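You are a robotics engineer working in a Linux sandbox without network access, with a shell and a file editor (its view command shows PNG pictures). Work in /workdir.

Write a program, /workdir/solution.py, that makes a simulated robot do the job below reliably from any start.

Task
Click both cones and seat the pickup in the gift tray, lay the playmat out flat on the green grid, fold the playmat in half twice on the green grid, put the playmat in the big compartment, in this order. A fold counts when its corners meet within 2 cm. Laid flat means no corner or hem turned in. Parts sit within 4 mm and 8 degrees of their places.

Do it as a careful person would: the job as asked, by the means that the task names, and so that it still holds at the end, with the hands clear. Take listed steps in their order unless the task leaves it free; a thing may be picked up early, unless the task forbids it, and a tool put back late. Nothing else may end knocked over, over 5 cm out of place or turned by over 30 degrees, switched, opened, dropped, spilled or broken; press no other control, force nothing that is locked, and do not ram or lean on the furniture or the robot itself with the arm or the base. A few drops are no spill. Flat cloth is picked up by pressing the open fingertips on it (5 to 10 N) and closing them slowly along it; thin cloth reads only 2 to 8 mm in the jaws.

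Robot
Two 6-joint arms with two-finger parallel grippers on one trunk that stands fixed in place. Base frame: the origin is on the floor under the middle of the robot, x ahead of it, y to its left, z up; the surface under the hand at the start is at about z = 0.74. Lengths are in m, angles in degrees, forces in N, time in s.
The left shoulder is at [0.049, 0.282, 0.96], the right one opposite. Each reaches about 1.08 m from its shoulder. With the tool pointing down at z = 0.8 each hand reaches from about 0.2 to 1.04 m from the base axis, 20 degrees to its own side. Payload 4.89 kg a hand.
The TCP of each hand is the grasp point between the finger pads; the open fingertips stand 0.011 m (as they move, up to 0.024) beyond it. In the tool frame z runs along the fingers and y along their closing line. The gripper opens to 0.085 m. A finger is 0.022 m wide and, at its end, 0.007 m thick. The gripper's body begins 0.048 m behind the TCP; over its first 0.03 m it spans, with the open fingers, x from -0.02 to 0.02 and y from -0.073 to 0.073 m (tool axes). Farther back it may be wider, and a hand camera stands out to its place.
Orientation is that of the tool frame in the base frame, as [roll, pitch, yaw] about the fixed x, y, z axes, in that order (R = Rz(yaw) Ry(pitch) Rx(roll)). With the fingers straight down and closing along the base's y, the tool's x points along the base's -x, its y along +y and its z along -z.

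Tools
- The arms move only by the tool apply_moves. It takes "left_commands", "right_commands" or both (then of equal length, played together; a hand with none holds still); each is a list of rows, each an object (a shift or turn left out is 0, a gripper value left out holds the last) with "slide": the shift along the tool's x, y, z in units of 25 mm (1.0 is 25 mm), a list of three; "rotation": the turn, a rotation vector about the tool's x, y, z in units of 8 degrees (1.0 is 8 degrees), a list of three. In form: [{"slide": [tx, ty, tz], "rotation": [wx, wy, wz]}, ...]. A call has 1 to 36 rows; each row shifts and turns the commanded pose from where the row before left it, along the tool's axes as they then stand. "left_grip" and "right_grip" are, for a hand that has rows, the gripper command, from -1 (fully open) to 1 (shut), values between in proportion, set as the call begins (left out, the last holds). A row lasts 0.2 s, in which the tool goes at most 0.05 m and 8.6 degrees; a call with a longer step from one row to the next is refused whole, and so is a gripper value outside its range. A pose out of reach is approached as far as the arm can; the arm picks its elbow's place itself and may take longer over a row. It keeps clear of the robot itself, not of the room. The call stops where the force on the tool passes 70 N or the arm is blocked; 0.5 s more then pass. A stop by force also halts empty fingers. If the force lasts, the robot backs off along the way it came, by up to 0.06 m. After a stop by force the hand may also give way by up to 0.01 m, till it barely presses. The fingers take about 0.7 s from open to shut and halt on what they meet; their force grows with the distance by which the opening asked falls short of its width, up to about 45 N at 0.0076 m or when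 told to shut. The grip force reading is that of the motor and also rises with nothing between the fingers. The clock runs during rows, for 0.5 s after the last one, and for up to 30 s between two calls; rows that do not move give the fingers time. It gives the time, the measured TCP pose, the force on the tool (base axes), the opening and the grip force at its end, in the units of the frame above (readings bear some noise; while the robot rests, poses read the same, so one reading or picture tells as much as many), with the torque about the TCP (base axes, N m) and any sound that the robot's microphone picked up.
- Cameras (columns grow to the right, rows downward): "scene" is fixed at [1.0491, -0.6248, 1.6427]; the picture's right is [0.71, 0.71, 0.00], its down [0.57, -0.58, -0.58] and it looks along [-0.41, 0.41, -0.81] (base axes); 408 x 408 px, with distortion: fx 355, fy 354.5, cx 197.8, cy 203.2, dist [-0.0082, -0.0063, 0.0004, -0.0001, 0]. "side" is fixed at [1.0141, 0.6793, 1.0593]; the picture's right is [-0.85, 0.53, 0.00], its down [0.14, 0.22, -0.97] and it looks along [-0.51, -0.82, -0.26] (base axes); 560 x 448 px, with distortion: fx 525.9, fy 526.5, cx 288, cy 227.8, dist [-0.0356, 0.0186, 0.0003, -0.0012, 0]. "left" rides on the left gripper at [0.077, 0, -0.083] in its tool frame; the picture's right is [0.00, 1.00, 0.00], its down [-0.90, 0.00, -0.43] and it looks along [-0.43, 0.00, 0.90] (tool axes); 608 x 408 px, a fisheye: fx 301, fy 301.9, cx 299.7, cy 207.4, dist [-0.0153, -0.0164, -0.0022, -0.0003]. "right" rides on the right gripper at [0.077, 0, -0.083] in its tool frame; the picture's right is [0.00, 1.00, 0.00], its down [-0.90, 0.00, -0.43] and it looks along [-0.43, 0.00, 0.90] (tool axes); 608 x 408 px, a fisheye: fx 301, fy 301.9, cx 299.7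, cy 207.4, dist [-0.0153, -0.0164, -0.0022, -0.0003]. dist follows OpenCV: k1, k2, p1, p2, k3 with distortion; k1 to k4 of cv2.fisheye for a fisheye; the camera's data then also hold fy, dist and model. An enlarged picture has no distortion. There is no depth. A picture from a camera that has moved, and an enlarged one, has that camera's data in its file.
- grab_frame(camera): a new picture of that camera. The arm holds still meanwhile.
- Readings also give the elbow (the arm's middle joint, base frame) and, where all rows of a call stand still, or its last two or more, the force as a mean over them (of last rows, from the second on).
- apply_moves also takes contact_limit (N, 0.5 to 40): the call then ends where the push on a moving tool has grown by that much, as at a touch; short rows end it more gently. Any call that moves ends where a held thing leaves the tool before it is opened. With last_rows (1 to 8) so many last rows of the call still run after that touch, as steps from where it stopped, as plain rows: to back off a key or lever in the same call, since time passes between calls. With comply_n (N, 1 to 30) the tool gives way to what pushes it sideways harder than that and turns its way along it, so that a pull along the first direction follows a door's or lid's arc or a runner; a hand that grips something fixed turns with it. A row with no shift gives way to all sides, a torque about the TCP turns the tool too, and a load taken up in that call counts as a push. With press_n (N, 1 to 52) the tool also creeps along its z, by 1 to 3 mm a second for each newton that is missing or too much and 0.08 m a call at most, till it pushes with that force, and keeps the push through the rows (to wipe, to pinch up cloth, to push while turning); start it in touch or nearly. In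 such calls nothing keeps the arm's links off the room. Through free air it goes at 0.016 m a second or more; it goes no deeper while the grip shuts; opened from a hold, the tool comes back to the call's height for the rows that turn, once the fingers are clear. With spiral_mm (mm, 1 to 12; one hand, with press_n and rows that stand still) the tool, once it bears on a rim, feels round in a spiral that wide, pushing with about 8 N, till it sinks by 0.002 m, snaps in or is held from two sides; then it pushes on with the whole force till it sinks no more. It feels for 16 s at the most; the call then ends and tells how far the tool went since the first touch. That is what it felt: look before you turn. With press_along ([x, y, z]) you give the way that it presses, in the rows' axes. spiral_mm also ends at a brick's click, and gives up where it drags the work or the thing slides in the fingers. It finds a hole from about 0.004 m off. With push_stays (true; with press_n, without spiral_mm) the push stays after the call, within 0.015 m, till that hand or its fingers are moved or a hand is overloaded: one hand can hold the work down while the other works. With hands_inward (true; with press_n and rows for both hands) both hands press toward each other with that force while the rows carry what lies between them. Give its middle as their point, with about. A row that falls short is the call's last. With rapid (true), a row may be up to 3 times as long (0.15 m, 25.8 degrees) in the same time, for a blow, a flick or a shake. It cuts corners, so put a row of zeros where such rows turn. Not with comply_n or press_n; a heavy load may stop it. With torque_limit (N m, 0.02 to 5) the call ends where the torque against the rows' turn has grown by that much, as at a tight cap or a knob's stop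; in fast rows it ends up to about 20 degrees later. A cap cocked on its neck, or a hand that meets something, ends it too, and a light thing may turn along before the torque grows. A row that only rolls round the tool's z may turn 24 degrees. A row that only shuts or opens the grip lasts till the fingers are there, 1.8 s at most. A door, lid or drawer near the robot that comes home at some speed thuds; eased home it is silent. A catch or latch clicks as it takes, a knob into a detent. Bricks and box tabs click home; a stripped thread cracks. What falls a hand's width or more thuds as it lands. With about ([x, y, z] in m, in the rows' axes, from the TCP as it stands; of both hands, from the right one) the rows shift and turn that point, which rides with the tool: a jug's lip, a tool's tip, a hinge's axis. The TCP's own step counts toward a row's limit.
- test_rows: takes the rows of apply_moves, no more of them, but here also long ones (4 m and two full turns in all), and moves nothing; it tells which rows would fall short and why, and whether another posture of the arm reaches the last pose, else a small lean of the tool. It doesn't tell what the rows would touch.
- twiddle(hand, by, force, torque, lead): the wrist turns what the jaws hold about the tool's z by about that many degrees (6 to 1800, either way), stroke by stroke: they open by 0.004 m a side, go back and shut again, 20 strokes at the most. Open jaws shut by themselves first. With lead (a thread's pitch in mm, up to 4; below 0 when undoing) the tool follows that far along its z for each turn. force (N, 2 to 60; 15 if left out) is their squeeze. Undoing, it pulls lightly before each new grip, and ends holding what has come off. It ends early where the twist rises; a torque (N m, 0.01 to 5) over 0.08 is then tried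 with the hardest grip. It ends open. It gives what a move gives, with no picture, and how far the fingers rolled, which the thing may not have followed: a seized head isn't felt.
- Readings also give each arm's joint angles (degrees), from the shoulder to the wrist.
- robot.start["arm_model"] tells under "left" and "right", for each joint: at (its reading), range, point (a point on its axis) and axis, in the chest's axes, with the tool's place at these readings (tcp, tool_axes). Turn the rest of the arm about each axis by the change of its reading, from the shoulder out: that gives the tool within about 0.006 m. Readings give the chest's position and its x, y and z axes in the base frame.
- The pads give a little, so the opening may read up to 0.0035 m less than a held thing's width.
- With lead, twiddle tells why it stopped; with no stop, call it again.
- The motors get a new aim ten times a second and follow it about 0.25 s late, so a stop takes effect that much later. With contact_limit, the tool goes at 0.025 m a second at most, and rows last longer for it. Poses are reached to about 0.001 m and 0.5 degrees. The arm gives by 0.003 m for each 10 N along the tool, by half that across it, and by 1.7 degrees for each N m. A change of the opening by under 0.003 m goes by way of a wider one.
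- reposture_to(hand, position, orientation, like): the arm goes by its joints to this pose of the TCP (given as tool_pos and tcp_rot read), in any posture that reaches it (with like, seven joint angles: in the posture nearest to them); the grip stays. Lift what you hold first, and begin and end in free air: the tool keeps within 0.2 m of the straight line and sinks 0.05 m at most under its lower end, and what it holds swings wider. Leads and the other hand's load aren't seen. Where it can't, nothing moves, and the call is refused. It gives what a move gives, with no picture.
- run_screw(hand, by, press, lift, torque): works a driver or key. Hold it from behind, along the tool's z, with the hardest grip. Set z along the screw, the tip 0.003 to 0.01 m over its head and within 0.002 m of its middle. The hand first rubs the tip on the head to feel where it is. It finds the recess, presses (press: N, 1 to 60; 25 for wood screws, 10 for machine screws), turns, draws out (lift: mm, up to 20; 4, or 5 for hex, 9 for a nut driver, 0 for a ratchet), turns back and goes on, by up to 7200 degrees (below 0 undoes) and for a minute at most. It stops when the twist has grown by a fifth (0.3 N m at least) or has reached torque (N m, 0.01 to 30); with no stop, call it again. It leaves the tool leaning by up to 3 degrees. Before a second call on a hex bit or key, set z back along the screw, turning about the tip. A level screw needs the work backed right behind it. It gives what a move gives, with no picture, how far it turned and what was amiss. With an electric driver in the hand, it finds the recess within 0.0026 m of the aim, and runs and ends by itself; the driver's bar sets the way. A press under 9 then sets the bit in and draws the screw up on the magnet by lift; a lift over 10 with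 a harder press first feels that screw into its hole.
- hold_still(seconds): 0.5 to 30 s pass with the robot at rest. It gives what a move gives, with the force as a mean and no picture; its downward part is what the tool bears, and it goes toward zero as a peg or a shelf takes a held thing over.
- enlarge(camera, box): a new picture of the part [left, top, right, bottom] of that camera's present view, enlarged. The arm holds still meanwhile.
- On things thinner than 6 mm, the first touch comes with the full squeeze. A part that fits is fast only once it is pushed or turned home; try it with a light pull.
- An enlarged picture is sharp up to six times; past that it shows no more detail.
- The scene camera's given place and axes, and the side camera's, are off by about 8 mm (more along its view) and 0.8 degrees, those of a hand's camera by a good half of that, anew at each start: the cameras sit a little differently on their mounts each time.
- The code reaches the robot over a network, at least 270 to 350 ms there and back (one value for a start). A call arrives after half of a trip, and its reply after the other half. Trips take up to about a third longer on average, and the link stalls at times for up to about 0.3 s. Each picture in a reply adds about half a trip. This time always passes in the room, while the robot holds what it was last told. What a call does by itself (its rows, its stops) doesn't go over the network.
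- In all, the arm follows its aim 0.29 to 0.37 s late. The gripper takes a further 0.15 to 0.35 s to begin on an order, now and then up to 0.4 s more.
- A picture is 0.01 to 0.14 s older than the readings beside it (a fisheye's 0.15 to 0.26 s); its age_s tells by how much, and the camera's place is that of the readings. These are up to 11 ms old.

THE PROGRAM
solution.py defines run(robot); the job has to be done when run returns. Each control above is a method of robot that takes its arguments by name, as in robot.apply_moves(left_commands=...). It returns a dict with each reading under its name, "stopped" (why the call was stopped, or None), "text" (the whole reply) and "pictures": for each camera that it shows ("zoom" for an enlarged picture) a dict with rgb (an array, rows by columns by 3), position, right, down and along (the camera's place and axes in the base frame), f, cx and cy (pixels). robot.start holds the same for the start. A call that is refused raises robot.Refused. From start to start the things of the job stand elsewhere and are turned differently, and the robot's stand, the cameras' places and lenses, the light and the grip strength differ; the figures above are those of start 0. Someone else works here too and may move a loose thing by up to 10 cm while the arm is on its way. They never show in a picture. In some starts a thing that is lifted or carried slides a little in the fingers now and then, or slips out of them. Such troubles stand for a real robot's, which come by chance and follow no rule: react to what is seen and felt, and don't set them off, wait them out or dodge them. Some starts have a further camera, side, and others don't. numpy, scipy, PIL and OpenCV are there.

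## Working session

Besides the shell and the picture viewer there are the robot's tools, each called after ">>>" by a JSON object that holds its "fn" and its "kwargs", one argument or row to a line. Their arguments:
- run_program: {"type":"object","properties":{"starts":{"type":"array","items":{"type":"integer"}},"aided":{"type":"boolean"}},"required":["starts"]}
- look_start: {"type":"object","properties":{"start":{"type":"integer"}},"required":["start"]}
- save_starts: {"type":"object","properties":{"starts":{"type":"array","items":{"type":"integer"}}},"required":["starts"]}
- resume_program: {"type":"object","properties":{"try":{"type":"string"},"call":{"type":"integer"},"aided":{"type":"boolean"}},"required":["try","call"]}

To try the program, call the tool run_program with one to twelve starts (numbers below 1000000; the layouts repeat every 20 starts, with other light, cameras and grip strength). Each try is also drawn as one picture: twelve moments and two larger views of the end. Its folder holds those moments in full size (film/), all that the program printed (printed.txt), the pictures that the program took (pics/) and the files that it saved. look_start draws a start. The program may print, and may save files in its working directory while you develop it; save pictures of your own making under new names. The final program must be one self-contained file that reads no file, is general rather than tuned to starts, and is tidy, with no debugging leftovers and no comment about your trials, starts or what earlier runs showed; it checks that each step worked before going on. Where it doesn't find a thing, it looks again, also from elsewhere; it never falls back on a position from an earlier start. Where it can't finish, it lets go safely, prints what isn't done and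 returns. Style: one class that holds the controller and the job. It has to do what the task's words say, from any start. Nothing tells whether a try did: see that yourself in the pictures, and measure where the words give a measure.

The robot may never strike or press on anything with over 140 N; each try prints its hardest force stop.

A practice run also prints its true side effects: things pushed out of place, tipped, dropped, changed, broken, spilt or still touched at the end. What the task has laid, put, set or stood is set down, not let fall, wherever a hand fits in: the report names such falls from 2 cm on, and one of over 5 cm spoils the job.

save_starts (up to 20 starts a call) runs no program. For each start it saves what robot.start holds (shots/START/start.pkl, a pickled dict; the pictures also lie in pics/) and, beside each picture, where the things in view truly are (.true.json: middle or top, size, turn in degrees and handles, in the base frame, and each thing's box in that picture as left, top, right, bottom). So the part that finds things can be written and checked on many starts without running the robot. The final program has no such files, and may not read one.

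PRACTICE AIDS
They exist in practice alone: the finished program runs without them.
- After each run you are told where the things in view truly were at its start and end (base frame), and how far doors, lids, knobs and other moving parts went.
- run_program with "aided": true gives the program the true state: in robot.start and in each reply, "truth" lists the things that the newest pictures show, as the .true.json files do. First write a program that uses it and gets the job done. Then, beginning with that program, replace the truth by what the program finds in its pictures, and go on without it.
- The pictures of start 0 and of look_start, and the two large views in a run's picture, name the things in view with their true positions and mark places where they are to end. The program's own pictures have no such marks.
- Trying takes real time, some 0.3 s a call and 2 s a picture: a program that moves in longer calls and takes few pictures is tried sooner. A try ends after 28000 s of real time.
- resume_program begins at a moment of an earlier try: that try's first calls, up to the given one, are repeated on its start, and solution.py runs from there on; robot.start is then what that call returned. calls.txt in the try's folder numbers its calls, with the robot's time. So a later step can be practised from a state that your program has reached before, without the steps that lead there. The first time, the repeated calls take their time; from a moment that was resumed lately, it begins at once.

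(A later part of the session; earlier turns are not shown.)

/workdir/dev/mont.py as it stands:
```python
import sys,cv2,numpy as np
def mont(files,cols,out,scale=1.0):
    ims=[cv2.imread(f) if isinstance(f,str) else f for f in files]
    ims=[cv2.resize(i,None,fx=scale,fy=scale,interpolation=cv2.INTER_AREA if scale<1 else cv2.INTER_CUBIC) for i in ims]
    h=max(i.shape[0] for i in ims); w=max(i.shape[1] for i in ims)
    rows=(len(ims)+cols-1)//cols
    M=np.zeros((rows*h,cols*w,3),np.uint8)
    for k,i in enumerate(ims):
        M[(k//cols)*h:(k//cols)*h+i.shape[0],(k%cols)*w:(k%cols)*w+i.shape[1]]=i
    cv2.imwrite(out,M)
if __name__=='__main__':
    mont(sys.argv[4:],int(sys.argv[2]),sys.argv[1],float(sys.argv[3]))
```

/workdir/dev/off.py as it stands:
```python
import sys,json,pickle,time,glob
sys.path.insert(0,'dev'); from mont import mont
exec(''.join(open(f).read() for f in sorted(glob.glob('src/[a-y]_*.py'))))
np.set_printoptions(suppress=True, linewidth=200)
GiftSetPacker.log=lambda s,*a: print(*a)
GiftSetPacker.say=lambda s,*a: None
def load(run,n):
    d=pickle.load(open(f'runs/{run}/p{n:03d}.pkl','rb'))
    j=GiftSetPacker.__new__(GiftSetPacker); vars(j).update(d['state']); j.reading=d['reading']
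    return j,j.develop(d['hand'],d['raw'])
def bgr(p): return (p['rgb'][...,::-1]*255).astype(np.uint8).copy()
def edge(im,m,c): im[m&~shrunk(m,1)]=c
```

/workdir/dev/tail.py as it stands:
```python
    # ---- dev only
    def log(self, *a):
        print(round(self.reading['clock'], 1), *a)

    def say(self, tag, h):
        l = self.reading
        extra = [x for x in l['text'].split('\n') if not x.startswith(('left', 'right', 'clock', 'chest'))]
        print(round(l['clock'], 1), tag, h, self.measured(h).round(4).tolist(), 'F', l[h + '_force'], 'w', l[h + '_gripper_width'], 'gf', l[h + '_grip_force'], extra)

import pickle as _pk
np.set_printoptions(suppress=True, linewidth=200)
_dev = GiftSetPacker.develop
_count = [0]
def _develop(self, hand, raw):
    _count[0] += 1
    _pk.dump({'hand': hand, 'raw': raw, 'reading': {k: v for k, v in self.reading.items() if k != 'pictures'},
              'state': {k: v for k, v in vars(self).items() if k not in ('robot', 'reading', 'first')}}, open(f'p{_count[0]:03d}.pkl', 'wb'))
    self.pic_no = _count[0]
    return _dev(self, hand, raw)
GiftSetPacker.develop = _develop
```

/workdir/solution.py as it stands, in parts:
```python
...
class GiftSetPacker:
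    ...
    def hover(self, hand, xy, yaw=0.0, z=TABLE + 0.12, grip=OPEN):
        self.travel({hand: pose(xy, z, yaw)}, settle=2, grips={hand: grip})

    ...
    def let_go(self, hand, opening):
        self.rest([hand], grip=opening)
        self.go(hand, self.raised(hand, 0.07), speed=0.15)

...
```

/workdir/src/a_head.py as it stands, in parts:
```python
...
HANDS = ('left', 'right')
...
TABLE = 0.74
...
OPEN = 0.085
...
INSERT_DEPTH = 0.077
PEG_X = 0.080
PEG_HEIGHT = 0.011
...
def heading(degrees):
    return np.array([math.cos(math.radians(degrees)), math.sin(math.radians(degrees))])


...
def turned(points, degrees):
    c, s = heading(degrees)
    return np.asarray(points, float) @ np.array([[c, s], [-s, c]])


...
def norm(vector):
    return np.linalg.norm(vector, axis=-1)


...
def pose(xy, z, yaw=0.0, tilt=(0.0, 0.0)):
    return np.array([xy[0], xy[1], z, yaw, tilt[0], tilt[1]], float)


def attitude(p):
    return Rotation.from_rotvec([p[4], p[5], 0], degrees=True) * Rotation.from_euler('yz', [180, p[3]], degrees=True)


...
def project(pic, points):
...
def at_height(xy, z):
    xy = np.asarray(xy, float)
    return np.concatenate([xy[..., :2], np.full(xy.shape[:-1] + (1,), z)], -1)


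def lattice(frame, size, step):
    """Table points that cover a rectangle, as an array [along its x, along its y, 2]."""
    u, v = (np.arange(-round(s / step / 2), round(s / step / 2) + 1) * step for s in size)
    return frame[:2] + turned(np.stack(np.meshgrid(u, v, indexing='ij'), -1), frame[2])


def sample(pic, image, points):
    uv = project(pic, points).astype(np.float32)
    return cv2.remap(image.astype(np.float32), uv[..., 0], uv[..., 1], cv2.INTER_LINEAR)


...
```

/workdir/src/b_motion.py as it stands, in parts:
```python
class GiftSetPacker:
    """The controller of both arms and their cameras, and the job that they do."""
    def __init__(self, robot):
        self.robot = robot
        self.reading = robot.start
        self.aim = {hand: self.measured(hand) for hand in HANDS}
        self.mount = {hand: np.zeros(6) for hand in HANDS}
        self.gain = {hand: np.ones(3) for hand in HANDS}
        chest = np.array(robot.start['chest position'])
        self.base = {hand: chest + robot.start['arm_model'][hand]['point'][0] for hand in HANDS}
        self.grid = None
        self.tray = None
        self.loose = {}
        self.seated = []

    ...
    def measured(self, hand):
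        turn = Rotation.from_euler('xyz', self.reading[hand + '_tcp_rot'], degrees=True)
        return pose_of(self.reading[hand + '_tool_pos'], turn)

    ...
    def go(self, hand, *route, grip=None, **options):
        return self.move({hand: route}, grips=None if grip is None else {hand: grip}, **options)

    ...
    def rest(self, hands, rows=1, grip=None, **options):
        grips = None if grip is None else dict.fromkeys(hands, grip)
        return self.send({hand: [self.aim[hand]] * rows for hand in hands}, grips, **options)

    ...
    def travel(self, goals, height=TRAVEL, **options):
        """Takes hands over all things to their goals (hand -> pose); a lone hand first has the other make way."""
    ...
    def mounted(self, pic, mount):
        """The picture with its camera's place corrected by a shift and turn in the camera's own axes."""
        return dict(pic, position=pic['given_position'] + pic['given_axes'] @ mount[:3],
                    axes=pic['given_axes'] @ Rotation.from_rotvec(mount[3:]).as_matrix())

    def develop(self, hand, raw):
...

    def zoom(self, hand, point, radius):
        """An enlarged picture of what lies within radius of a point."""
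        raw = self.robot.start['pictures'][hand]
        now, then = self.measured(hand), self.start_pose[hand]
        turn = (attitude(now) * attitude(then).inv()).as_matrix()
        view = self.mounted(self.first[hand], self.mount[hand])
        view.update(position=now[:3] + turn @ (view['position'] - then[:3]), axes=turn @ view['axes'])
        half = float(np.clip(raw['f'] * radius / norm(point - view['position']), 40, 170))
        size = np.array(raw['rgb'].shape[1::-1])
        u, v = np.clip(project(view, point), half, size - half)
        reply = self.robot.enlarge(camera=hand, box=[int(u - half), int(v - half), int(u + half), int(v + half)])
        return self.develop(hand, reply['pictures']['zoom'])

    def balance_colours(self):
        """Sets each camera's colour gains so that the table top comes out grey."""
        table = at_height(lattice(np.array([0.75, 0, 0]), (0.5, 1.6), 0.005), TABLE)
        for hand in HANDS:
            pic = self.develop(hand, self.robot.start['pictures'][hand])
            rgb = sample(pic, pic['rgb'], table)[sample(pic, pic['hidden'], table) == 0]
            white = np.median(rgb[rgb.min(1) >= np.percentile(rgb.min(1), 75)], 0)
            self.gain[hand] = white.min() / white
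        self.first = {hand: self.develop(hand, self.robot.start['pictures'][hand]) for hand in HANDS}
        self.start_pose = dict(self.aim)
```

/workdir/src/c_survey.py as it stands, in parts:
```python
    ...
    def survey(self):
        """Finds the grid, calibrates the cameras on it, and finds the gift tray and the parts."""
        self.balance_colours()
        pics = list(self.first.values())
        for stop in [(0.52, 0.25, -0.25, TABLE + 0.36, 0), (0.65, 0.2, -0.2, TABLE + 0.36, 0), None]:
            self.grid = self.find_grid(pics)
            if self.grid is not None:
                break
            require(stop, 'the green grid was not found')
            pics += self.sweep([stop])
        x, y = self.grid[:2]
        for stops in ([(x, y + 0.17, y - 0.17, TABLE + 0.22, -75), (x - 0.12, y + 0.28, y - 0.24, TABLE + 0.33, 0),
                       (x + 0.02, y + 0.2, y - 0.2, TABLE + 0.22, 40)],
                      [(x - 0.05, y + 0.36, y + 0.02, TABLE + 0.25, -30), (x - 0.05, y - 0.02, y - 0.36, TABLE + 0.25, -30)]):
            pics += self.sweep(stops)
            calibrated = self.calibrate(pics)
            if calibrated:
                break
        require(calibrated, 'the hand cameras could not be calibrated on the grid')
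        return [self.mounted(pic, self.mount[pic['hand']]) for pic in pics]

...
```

View /tmp/m.png

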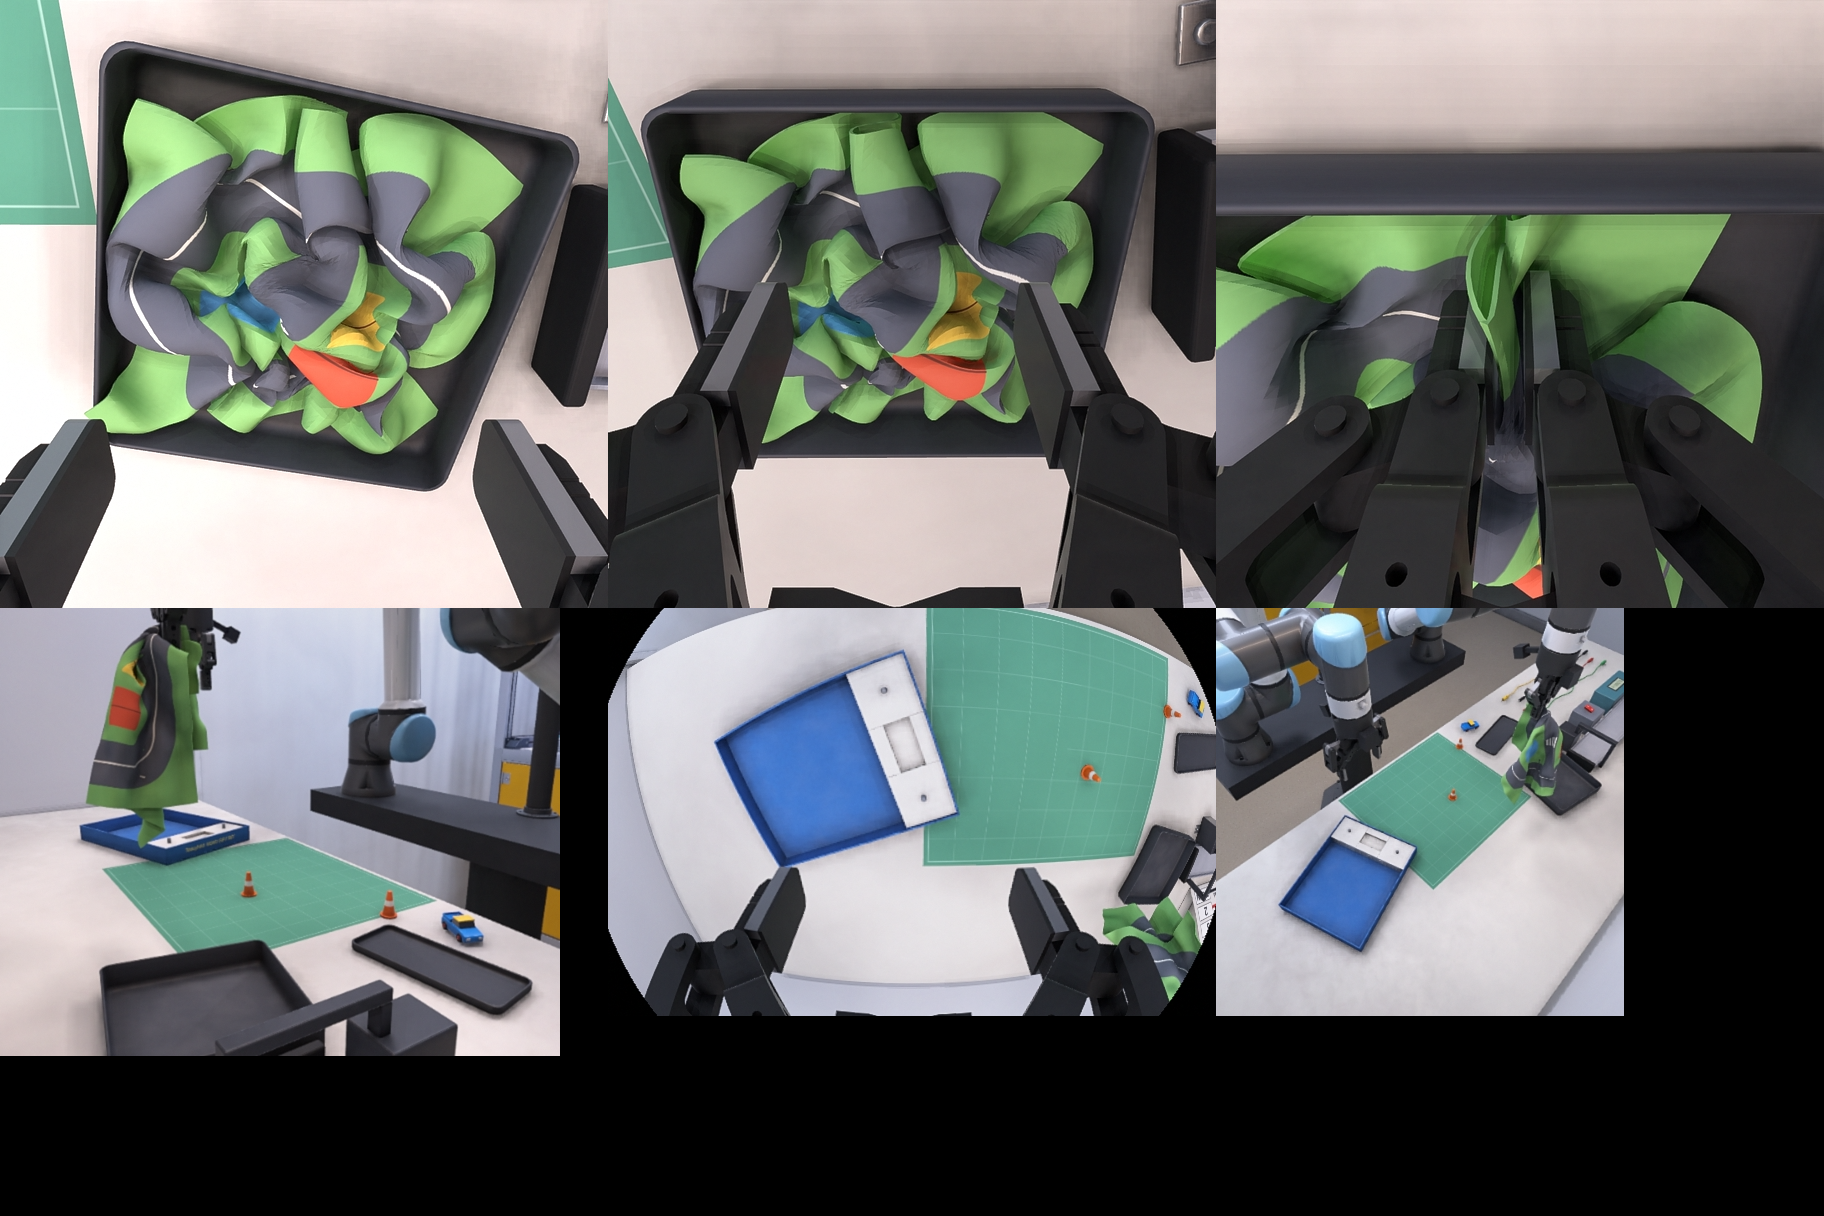

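```bash
cd /workdir && python3 - <<'E'
import re
p='src/b_motion.py'; s=open(p).read()
old=s[s.index("    def zoom(self"):s.index("    def balance_colours")]
new='''    def zoom(self, hand, point, radius):
        """An enlarged picture of what lies within radius of a point."""
        now, view = self.measured(hand), self.mounted(self.camera[hand], self.mount[hand])
        view.update(position=now[:3] + attitude(now).apply(view['position']), axes=attitude(now).as_matrix() @ view['axes'])
        half = float(np.clip(view['focus'][0] * radius / norm(point - view['position']), 40, 170))
        u, v = np.clip(project(view, point), half, view['size'] - half)
        reply = self.robot.enlarge(camera=hand, box=[int(u - half), int(v - half), int(u + half), int(v + half)])
        return self.develop(hand, reply['pictures']['zoom'])

'''
s=s.replace(old,new)
old=s[s.index("    def balance_colours"):]
new='''    def set_up_cameras(self):
        """Notes how each camera rides on its hand, and sets its colour gains so that the table top comes out grey."""
        table = at_height(lattice(np.array([0.75, 0, 0]), (0.5, 1.6), 0.005), TABLE)
        for hand in HANDS:
            pic = self.develop(hand, self.robot.start['pictures'][hand])
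            rgb = sample(pic, pic['rgb'], table)[sample(pic, pic['hidden'], table) == 0]
            white = np.median(rgb[rgb.min(1) >= np.percentile(rgb.min(1), 75)], 0)
            self.gain[hand] = white.min() / white
            back = attitude(self.aim[hand]).inv()
            self.camera[hand] = {'given_position': back.apply(pic['given_position'] - self.aim[hand][:3]),
                                 'given_axes': back.as_matrix() @ pic['given_axes'], 'size': np.array(pic['rgb'].shape[1::-1]),
                                 **{key: pic[key] for key in ('focus', 'centre', 'dist')}}
        return [self.develop(hand, self.robot.start['pictures'][hand]) for hand in HANDS]
'''
s=s.replace(old,new)
s=s.replace("        self.gain = {hand: np.ones(3) for hand in HANDS}\n","        self.gain = {hand: np.ones(3) for hand in HANDS}\n        self.camera = {}\n")
open(p,'w').write(s)
p='src/c_survey.py'; s=open(p).read()
s=s.replace("""        self.balance_colours()
        pics = list(self.first.values())
""","""        pics = self.set_up_cameras()
""")
open(p,'w').write(s)
p='src/a_head.py'; s=open(p).read()
s=s.replace("PEG_X = 0.080","PEG_X = 0.0778")
open(p,'w').write(s)
E
cat > dev/mkstate.py <<'E'
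# usage: mkstate.py  -> writes dev/states.py with the small state of given runs (keyed by start)
import sys,pickle,base64,json,glob
exec(open('dev/off.py').read())
out={}
for run in sys.argv[1:]:
    st=pickle.load(open(f'runs/{run}/state.pkl','rb'))
    s={k:st[k] for k in ('mount','gain','base','grid','tray')}
    if 'camera' in st: s['camera']=st['camera']
    else:
        s['camera']={}
        for h in HANDS:
            pic=st['first'][h]; p=st['start_pose'][h]; back=attitude(p).inv()
            s['camera'][h]={'given_position': back.apply(pic['given_position'] - p[:3]),'given_axes': back.as_matrix() @ pic['given_axes'], 'size': np.array(pic['rgb'].shape[1::-1]), **{key: pic[key] for key in ('focus', 'centre', 'dist')}}
    for k in ('mat_tray','room'):
        if k in st and k!='room': s[k]=st[k]
    out[int(run.split('start')[1])]=s
open('dev/states.py','w').write('import base64 as _b64\nSTATES=_pk.loads(_b64.b64decode(%r))\n'%base64.b64encode(pickle.dumps(out)).decode()+'''
def resumed(robot, start):
    j = GiftSetPacker.__new__(GiftSetPacker)
    j.robot, j.reading = robot, robot.start
    vars(j).update(STATES[start])
    j.aim = {h: j.measured(h) for h in HANDS}
    j.loose = {}
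    return j
''')
E
python3 dev/mkstate.py 009_start0 009_start12 009_start19
cat >> dev/tail.py <<'E'

_truth = {}
class _Spy:
    def __init__(self, robot):
        self._r = robot
        self.start, self.Refused = robot.start, robot.Refused
        self.n = 0
    def __getattr__(self, name):
        f = getattr(self._r, name)
        def call(**kw):
            r = f(**kw)
            self.n += 1
            for t in r.get('truth') or []:
                _truth[t['name']] = t
            return r
        return call

def truth(j, tag=''):
    t = _truth.get('playmat')
    if t:
        print(round(j.reading['clock'], 1), 'call', j.robot.n, 'pic', _count[0], tag, {k: v for k, v in t.items() if k in ('own_corners', 'top_z', 'lies_open') or k not in ('name', 'centre', 'corners', 'box')})
        return np.array(t['own_corners'])

def top(j, name, hand='right'):
    x, y = j.grid[:2]
    j.travel({hand: pose((x - 0.08, y), TABLE + 0.33)}, settle=1, grips={hand: OPEN})
    pic = j.zoom(hand, at_height((x, y), TABLE), 0.25)
    cv2.imwrite(f'x_{name}.png', (pic['rgb'][..., ::-1] * 255).astype(np.uint8))
    return truth(j, name)

def snap(j, name, cam='side', box=None):
    rep = j.robot.grab_frame(camera=cam) if box is None else j.robot.enlarge(camera=cam, box=box)
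    cv2.imwrite(f'x_{name}.png', rep['pictures'][cam if box is None else 'zoom']['rgb'][..., ::-1])
    return truth(j, name)
E
cat > dev/e5.py <<'E'
def run(robot):
    j = resumed(_Spy(robot), 0)
    h = 'left'
    mt = np.array([0.841, 0.243, -11.0])
    at = mt[:2] + turned((-0.055, 0.0), mt[2])
    j.hover(h, at, mt[2], TABLE + 0.12, 0.06)
    j.go(h, pose(at, 0.771, mt[2]), speed=0.1)
    j.say('down', h)
    j.rest([h], 3, grip=0)
    j.say('shut', h)
    x, y = j.grid[:2]
    j.go(h, pose(at - [0.03, 0], TABLE + 0.2, 0), pose(at - [0.06, 0.02], TABLE + 0.36, 0), speed=0.15)
    j.say('up', h)
    j.go(h, pose((x + 0.15, y + 0.1), TABLE + 0.35, 0), pose((x + 0.17, y), TABLE + 0.31, 0), speed=0.15, settle=2)
    snap(j, 'hang')
    j.go(h, pose((x + 0.1, y), TABLE + 0.22, 0), pose((x - 0.05, y), TABLE + 0.08, 0), pose((x - 0.14, y), TABLE + 0.04, 0), speed=0.15, settle=1)
    snap(j, 'laid')
    j.let_go(h, 0.06)
    top(j, 'top1', 'left')
E
cat > dev/build.sh <<'E'
#!/bin/bash
cd /workdir; cat src/[a-y]_*.py dev/tail.py dev/states.py "$@" > solution.py; python3 -m py_compile solution.py
E
dev/build.sh dev/e5.py
```

```text
(no output)
```

>>> {"fn": "resume_program", "kwargs": {
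  "try": "009_start0",
  "call": 86,
  "aided": true
}}

```text
start 0: the program ran to its end; ended at 192 s after 12 calls; force stops 0; side effects: none; picture: runs/010_start0/film.png
truly, at the start (base frame, m): gift tray middle [0.636, -0.456, 0.76], turned -161.0 degrees; mini pickup middle [0.458, 0.245, 0.753], turned -110.0 degrees; traffic cone middle [0.635, -0.048, 0.76], turned 138.0 degrees; traffic cone middle [0.498, 0.142, 0.76], turned -6.0 degrees; playmat middle [0.842, 0.239, 0.76], its own corners [[0.79, 0.345, 0.745], [0.774, 0.167, 0.746], [0.895, 0.133, 0.778], [0.919, 0.321, 0.745]], 29% lying open; green grid top [0.6, -0.09, 0.74], turned 90.0 degrees; big compartment top [0.648, -0.492, 0.744], turned -161.0 degrees; toy tray middle [0.559, 0.29, 0.746], turned -81.0 degrees; mat tray middle [0.841, 0.243, 0.757], turned -101.0 degrees; red plug middle [0.545, 0.483, 0.746], turned 0.0 degrees; green plug middle [0.595, 0.508, 0.746], turned 0.0 degrees; yellow plug middle [0.445, 0.478, 0.746], turned 0.0 degrees; supply switch middle [0.74, 0.57, 0.815], turned to -12.0 degrees (shut -12.0, open 12.0); black plug middle [0.495, 0.525, 0.746], turned 0.0 degrees
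truly, at the end (base frame, m): gift tray middle [0.635, -0.456, 0.76], turned -160.0 degrees; mini pickup middle [0.599, -0.348, 0.775], turned -161.0 degrees; traffic cone middle [0.523, -0.375, 0.79], turned 138.0 degrees; traffic cone middle [0.67, -0.322, 0.79], turned -8.0 degrees; playmat middle [0.579, -0.086, 0.752], its own corners [[0.564, -0.007, 0.741], [0.491, -0.118, 0.741], [0.717, -0.136, 0.741], [0.714, -0.098, 0.755]], 32% lying open; green grid top [0.6, -0.09, 0.74], turned 90.0 degrees; big compartment top [0.648, -0.492, 0.744], turned -160.0 degrees
truly, parts that move: supply switch turns from -12 (shut) to 12 (open) degrees: -12 at the start, -12 to -12 on the way, -12 at the end
166.4 down left [0.7866, 0.2524, 0.7704, -10.8997, 0.1586, -0.2342] F [-0.5, 0.5, 1.5] w 0.0602 gf 0.6 []
172.8 shut left [0.787, 0.2521, 0.7726, -10.8, 0.2947, -0.0562] F [0.1, 1.0, 6.2] w 0.0061 gf 15.9 []
176.2 up left [0.7244, 0.2325, 1.0985, -0.0999, 0.0998, -0.1002] F [0.8, -0.1, 0.4] w 0.0041 gf 6.6 []
179.5 call 6 pic 0 hang {'top_z': 1.066, 'own_corners': [[0.739, -0.021, 0.882], [0.714, -0.034, 0.985], [0.808, -0.131, 0.766], [0.761, -0.034, 0.758]], 'lies_open': 0.15}
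184.3 call 8 pic 0 laid {'top_z': 0.796, 'own_corners': [[0.564, -0.007, 0.741], [0.49, -0.117, 0.741], [0.717, -0.136, 0.741], [0.714, -0.098, 0.756]], 'lies_open': 0.3}
190.9 call 12 pic 1 top1 {'top_z': 0.778, 'own_corners': [[0.564, -0.007, 0.741], [0.491, -0.118, 0.741], [0.717, -0.136, 0.741], [0.714, -0.098, 0.755]], 'lies_open': 0.32}
```

```bash
cd /workdir; python3 dev/mont.py /tmp/m.png 3 1 runs/010_start0/x_hang.png runs/010_start0/x_laid.png runs/010_start0/x_top1.png; tail -14 runs/010_start0/calls.txt
```

```text
85 156.5 s enlarge
86 159.8 s apply_moves
87 164.3 s apply_moves
88 166.4 s apply_moves
89 172.8 s apply_moves
90 176.2 s apply_moves
91 179.5 s apply_moves
92 179.8 s grab_frame
93 184.3 s apply_moves
94 184.6 s grab_frame
95 186.8 s apply_moves
96 188.4 s apply_moves
97 190.9 s apply_moves
98 191.3 s enlarge
```

View /tmp/m.png

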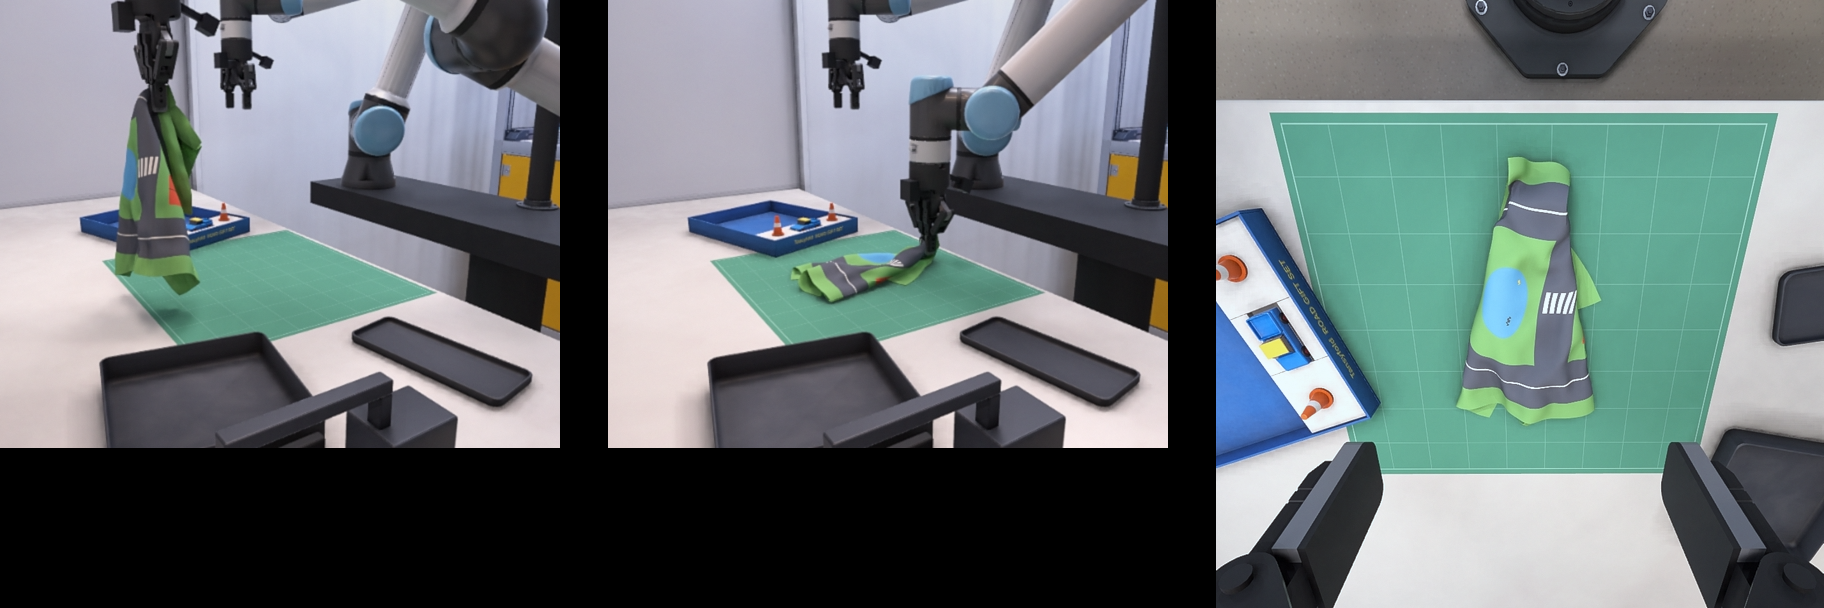

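```bash
cd /workdir && cat > dev/e6.py <<'E'
def run(robot):
    j = resumed(_Spy(robot), 0)
    h = 'left'
    mt = np.array([0.841, 0.243, -11.0])
    for k, (off, yaw) in enumerate([((0.03, 0), 0), ((0, 0.02), 90), ((0, -0.02), -90), ((-0.08, 0), 0)]):
        j.hover(h, mt[:2] + turned(off, mt[2]), mt[2] + yaw, TABLE + 0.17)
        pic = j.zoom(h, at_height(mt, TABLE + 0.02), 0.125)
        pts = lattice(mt, (0.24, 0.24), 0.0004)
        im = sample(pic, pic['rgb'], at_height(pts, TABLE + 0.02))
        im = (im[..., ::-1] * 255).astype(np.uint8).copy()
        raw = (pic['rgb'][..., ::-1] * 255).astype(np.uint8).copy()
        for c in truth(j, 'tray'):
            cv2.circle(raw, tuple(project(pic, c).round().astype(int).tolist()), 6, (255, 0, 255), 1)
        cv2.imwrite(f'x_m{k}.png', raw)
E
dev/build.sh dev/e6.py
```

```text
(no output)
```

>>> {"fn": "resume_program", "kwargs": {
  "try": "009_start0",
  "call": 86,
  "aided": true
}}

```text
start 0: the program ran to its end; ended at 181 s after 8 calls; force stops 0; side effects: none; picture: runs/011_start0/film.png
truly, at the start (base frame, m): gift tray middle [0.636, -0.456, 0.76], turned -161.0 degrees; mini pickup middle [0.458, 0.245, 0.753], turned -110.0 degrees; traffic cone middle [0.635, -0.048, 0.76], turned 138.0 degrees; traffic cone middle [0.498, 0.142, 0.76], turned -6.0 degrees; playmat middle [0.842, 0.239, 0.76], its own corners [[0.79, 0.345, 0.745], [0.774, 0.167, 0.746], [0.895, 0.133, 0.778], [0.919, 0.321, 0.745]], 29% lying open; green grid top [0.6, -0.09, 0.74], turned 90.0 degrees; big compartment top [0.648, -0.492, 0.744], turned -161.0 degrees; toy tray middle [0.559, 0.29, 0.746], turned -81.0 degrees; mat tray middle [0.841, 0.243, 0.757], turned -101.0 degrees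; red plug middle [0.545, 0.483, 0.746], turned 0.0 degrees; green plug middle [0.595, 0.508, 0.746], turned 0.0 degrees; yellow plug middle [0.445, 0.478, 0.746], turned 0.0 degrees; supply switch middle [0.74, 0.57, 0.815], turned to -12.0 degrees (shut -12.0, open 12.0); black plug middle [0.495, 0.525, 0.746], turned 0.0 degrees
truly, at the end (base frame, m): gift tray middle [0.635, -0.456, 0.76], turned -160.0 degrees; mini pickup middle [0.599, -0.348, 0.775], turned -161.0 degrees; traffic cone middle [0.523, -0.375, 0.79], turned 138.0 degrees; traffic cone middle [0.67, -0.322, 0.79], turned -8.0 degrees; playmat middle [0.842, 0.239, 0.76], its own corners [[0.79, 0.345, 0.745], [0.774, 0.167, 0.746], [0.895, 0.133, 0.778], [0.919, 0.321, 0.745]], 29% lying open; green grid top [0.6, -0.09, 0.74], turned 90.0 degrees; big compartment top [0.648, -0.492, 0.744], turned -160.0 degrees; mat tray middle [0.841, 0.243, 0.757], turned -101.0 degrees; toy tray middle [0.559, 0.29, 0.746], turned -81.0 degrees; supply switch middle [0.74, 0.57, 0.815], turned to -12.0 degrees (shut -12.0, open 12.0); green plug middle [0.595, 0.508, 0.746], turned 0.0 degrees; red plug middle [0.545, 0.483, 0.746], turned 0.0 degrees; black plug middle [0.495, 0.525, 0.746], turned 0.0 degrees; yellow plug middle [0.445, 0.478, 0.746], turned 0.0 degrees
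truly, parts that move: supply switch turns from -12 (shut) to 12 (open) degrees: -12 at the start, -12 to -12 on the way, -12 at the end
164.1 call 2 pic 1 tray {'top_z': 0.789, 'own_corners': [[0.79, 0.345, 0.745], [0.774, 0.167, 0.746], [0.895, 0.133, 0.778], [0.919, 0.321, 0.745]], 'lies_open': 0.29}
168.7 call 4 pic 2 tray {'top_z': 0.789, 'own_corners': [[0.79, 0.345, 0.745], [0.774, 0.167, 0.746], [0.895, 0.133, 0.778], [0.919, 0.321, 0.745]], 'lies_open': 0.29}
175.5 call 6 pic 3 tray {'top_z': 0.789, 'own_corners': [[0.79, 0.345, 0.745], [0.774, 0.167, 0.746], [0.895, 0.133, 0.778], [0.919, 0.321, 0.745]], 'lies_open': 0.29}
180.3 call 8 pic 4 tray {'top_z': 0.789, 'own_corners': [[0.79, 0.345, 0.745], [0.774, 0.167, 0.746], [0.895, 0.133, 0.778], [0.919, 0.321, 0.745]], 'lies_open': 0.29}
```

```bash
cd /workdir; python3 dev/mont.py /tmp/m.png 2 1.2 runs/011_start0/x_m?.png
```

```text
(no output)
```

View /tmp/m.png

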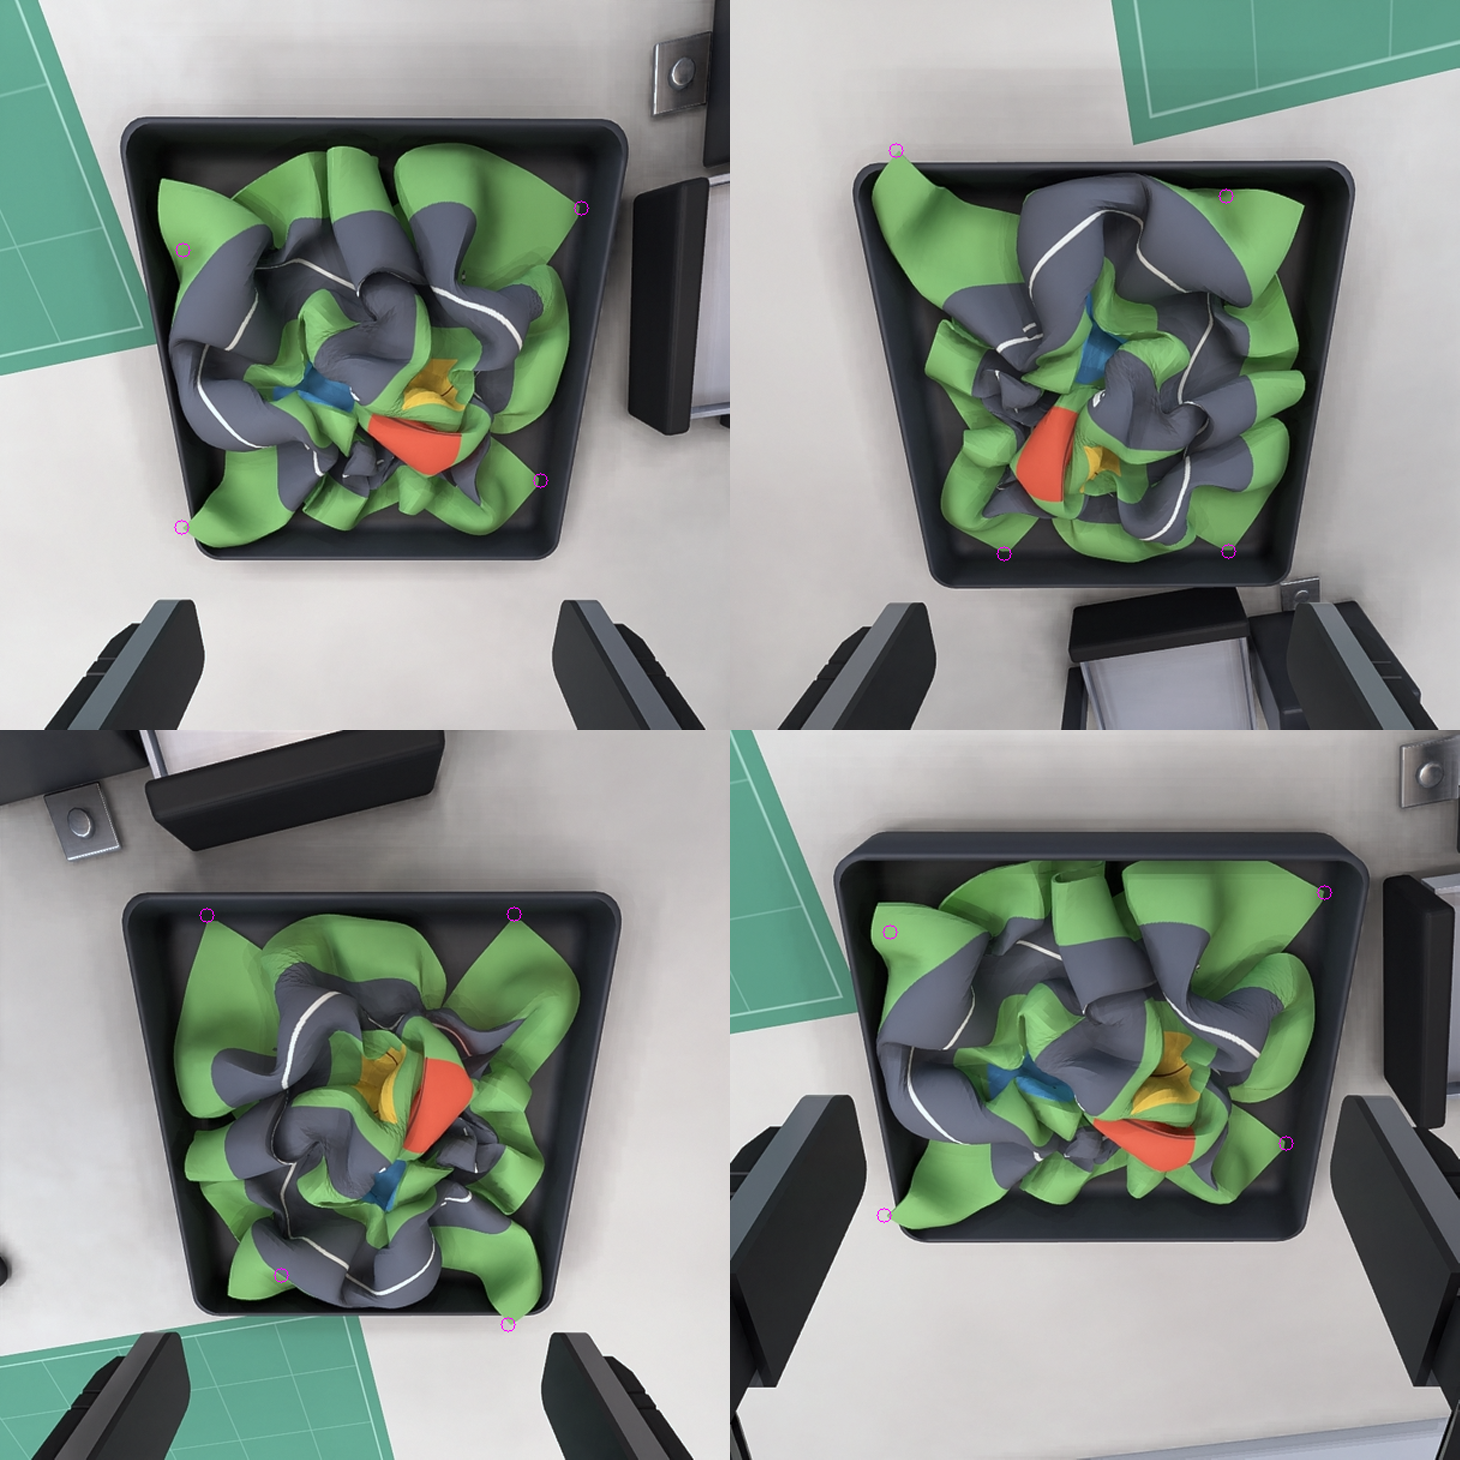

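```bash
cd /workdir && cat > /tmp/t.py <<'E'
exec(open('dev/off.py').read())
P=[load('011_start0',n)[1] for n in (1,2,3,4)]
off=[(0,0),(730,0),(0,730),(730,730)]
def tri(*px):
    obs=[(P[k],(np.array(p)-off[k])/1.2) for k,p in enumerate(px) if p]
    f=least_squares(lambda x:np.concatenate([project(p,x)-u for p,u in obs]),[0.84,0.24,0.76])
    return turned(f.x[:2]-[0.841,0.243],11).round(4),(f.x[2]-0.74).round(4),np.abs(f.fun).max().round(1)
print('Btip',tri((162,180),(1303,205),(229,1296),(878,904)))
print('B road',tri((255,225),(1272,285),(290,1240),(985,937)))
print('mid pleat',tri((340,147),(1303,382),(187,1165),(1075,872)))
print('A pleat',tri((435,146),(1288,445),(176,1040),None))
print('A',tri((578,208),(1228,548),(208,920),(1322,893)))
print('C',tri((190,527),(903,155),(510,1318),(893,1215)))
print('D',tri((538,480),(1003,550),(514,920),(1283,1143)))
E
python3 /tmp/t.py
```

```text
Btip (array([-0.0743, -0.0806]), np.float64(0.0349), np.float64(3.1))
B road (array([-0.0586, -0.0501]), np.float64(0.0252), np.float64(29.4))
mid pleat (array([-0.0859, -0.0118]), np.float64(0.031), np.float64(6.4))
A pleat (array([-0.1001,  0.033 ]), np.float64(-0.0239), np.float64(10.1))
A (array([-0.0691,  0.089 ]), np.float64(0.005), np.float64(1.2))
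C (array([ 0.0738, -0.0949]), np.float64(0.0372), np.float64(3.6))
D (array([0.062 , 0.0896]), np.float64(0.0048), np.float64(1.3))
```

```bash
cd /workdir && cat > dev/e7.py <<'E'
def run(robot):
    j = resumed(_Spy(robot), 0)
    h = 'left'
    mt = np.array([0.841, 0.243, -11.0])
    at = mt[:2] + turned((-0.066, -0.050), mt[2])
    j.hover(h, at, mt[2], TABLE + 0.12, 0.05)
    j.go(h, pose(at, 0.771, mt[2]), speed=0.1)
    j.say('down', h)
    j.rest([h], 1, grip=0)
    j.say('shut', h)
    snap(j, 'a0', 'left', [150, 100, 450, 400])
    x, y = j.grid[:2]
    j.go(h, pose(at - [0.0, 0.0], TABLE + 0.085, mt[2]), speed=0.1)
    snap(j, 'a1', 'scene', [200, 100, 400, 300])
    for k, d in enumerate((0.1, 0.2, 0.3, 0.4)):
        j.go(h, pose(at + d * heading(-115), TABLE + (0.085 if k == 0 else 0.05), mt[2]), speed=0.12)
        snap(j, f'a{k + 2}', 'scene', [200, 100, 400, 300])
        j.say('pull', h)
    j.let_go(h, 0.06)
    top(j, 'a6', 'left')
E
dev/build.sh dev/e7.py
```

```text
(no output)
```

>>> {"fn": "resume_program", "kwargs": {
  "try": "009_start0",
  "call": 86,
  "aided": true
}}

```text
start 0: the program ran to its end; ended at 194 s after 19 calls; force stops 0; side effects: none; picture: runs/012_start0/film.png
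truly, at the start (base frame, m): gift tray middle [0.636, -0.456, 0.76], turned -161.0 degrees; mini pickup middle [0.458, 0.245, 0.753], turned -110.0 degrees; traffic cone middle [0.635, -0.048, 0.76], turned 138.0 degrees; traffic cone middle [0.498, 0.142, 0.76], turned -6.0 degrees; playmat middle [0.842, 0.239, 0.76], its own corners [[0.79, 0.345, 0.745], [0.774, 0.167, 0.746], [0.895, 0.133, 0.778], [0.919, 0.321, 0.745]], 29% lying open; green grid top [0.6, -0.09, 0.74], turned 90.0 degrees; big compartment top [0.648, -0.492, 0.744], turned -161.0 degrees; toy tray middle [0.559, 0.29, 0.746], turned -81.0 degrees; mat tray middle [0.841, 0.243, 0.757], turned -101.0 degrees; red plug middle [0.545, 0.483, 0.746], turned 0.0 degrees; green plug middle [0.595, 0.508, 0.746], turned 0.0 degrees; yellow plug middle [0.445, 0.478, 0.746], turned 0.0 degrees; supply switch middle [0.74, 0.57, 0.815], turned to -12.0 degrees (shut -12.0, open 12.0); black plug middle [0.495, 0.525, 0.746], turned 0.0 degrees
truly, at the end (base frame, m): gift tray middle [0.635, -0.456, 0.76], turned -160.0 degrees; mini pickup middle [0.599, -0.348, 0.775], turned -161.0 degrees; traffic cone middle [0.523, -0.375, 0.79], turned 138.0 degrees; traffic cone middle [0.67, -0.322, 0.79], turned -8.0 degrees; playmat middle [0.69, -0.03, 0.747], its own corners [[0.665, 0.09, 0.742], [0.616, -0.156, 0.741], [0.807, -0.057, 0.741], [0.775, 0.158, 0.761]], 63% lying open; green grid top [0.6, -0.09, 0.74], turned 90.0 degrees; big compartment top [0.648, -0.492, 0.744], turned -160.0 degrees
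truly, parts that move: supply switch turns from -12 (shut) to 12 (open) degrees: -12 at the start, -12 to -12 on the way, -12 at the end
166.3 down left [0.7656, 0.2045, 0.7691, -11.1997, -0.2749, 0.1564] F [-0.6, -0.1, -0.7] w 0.0502 gf 0.1 []
172.3 shut left [0.7665, 0.2047, 0.7717, -11.2005, -0.3331, -0.1379] F [-0.2, 0.5, 6.1] w 0.0061 gf 22.5 []
172.3 call 4 pic 0 a0 {'top_z': 0.79, 'own_corners': [[0.79, 0.345, 0.745], [0.779, 0.178, 0.745], [0.895, 0.134, 0.779], [0.918, 0.321, 0.745]], 'lies_open': 0.28}
175.0 call 6 pic 0 a1 {'top_z': 0.82, 'own_corners': [[0.79, 0.345, 0.745], [0.787, 0.191, 0.781], [0.895, 0.134, 0.779], [0.918, 0.321, 0.745]], 'lies_open': 0.28}
177.5 call 8 pic 0 a2 {'top_z': 0.823, 'own_corners': [[0.786, 0.343, 0.745], [0.748, 0.114, 0.78], [0.896, 0.135, 0.78], [0.918, 0.321, 0.745]], 'lies_open': 0.36}
177.5 pull left [0.7227, 0.1175, 0.8237, -11.2, -0.2943, 0.0583] F [0.3, 0.0, -0.5] w 0.0045 gf 44.5 []
180.0 call 10 pic 0 a3 {'top_z': 0.807, 'own_corners': [[0.758, 0.248, 0.745], [0.703, 0.024, 0.744], [0.856, 0.142, 0.774], [0.912, 0.273, 0.745]], 'lies_open': 0.36}
180.0 pull left [0.6785, 0.0262, 0.7879, -11.3, -0.2942, 0.0588] F [-0.3, -0.7, -0.3] w 0.0045 gf 45.1 []
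182.5 call 12 pic 0 a4 {'top_z': 0.793, 'own_corners': [[0.726, 0.173, 0.743], [0.664, -0.068, 0.747], [0.829, 0.06, 0.741], [0.852, 0.187, 0.745]], 'lies_open': 0.46}
182.5 pull left [0.6389, -0.0652, 0.791, -11.2, -0.2943, 0.0583] F [0.7, -0.2, -0.8] w 0.0045 gf 45.0 []
185.0 call 14 pic 0 a5 {'top_z': 0.788, 'own_corners': [[0.665, 0.089, 0.742], [0.622, -0.158, 0.745], [0.806, -0.057, 0.741], [0.775, 0.158, 0.761]], 'lies_open': 0.6}
185.0 pull left [0.5971, -0.1559, 0.7884, -11.2, -0.2943, 0.0583] F [0.2, 0.6, -0.6] w 0.0045 gf 44.9 []
193.2 call 19 pic 1 a6 {'top_z': 0.777, 'own_corners': [[0.665, 0.09, 0.742], [0.616, -0.156, 0.741], [0.807, -0.057, 0.741], [0.775, 0.158, 0.761]], 'lies_open': 0.63}
```

```bash
cd /workdir; python3 dev/mont.py /tmp/m.png 4 0.8 runs/012_start0/x_a?.png
```

```text
(no output)
```

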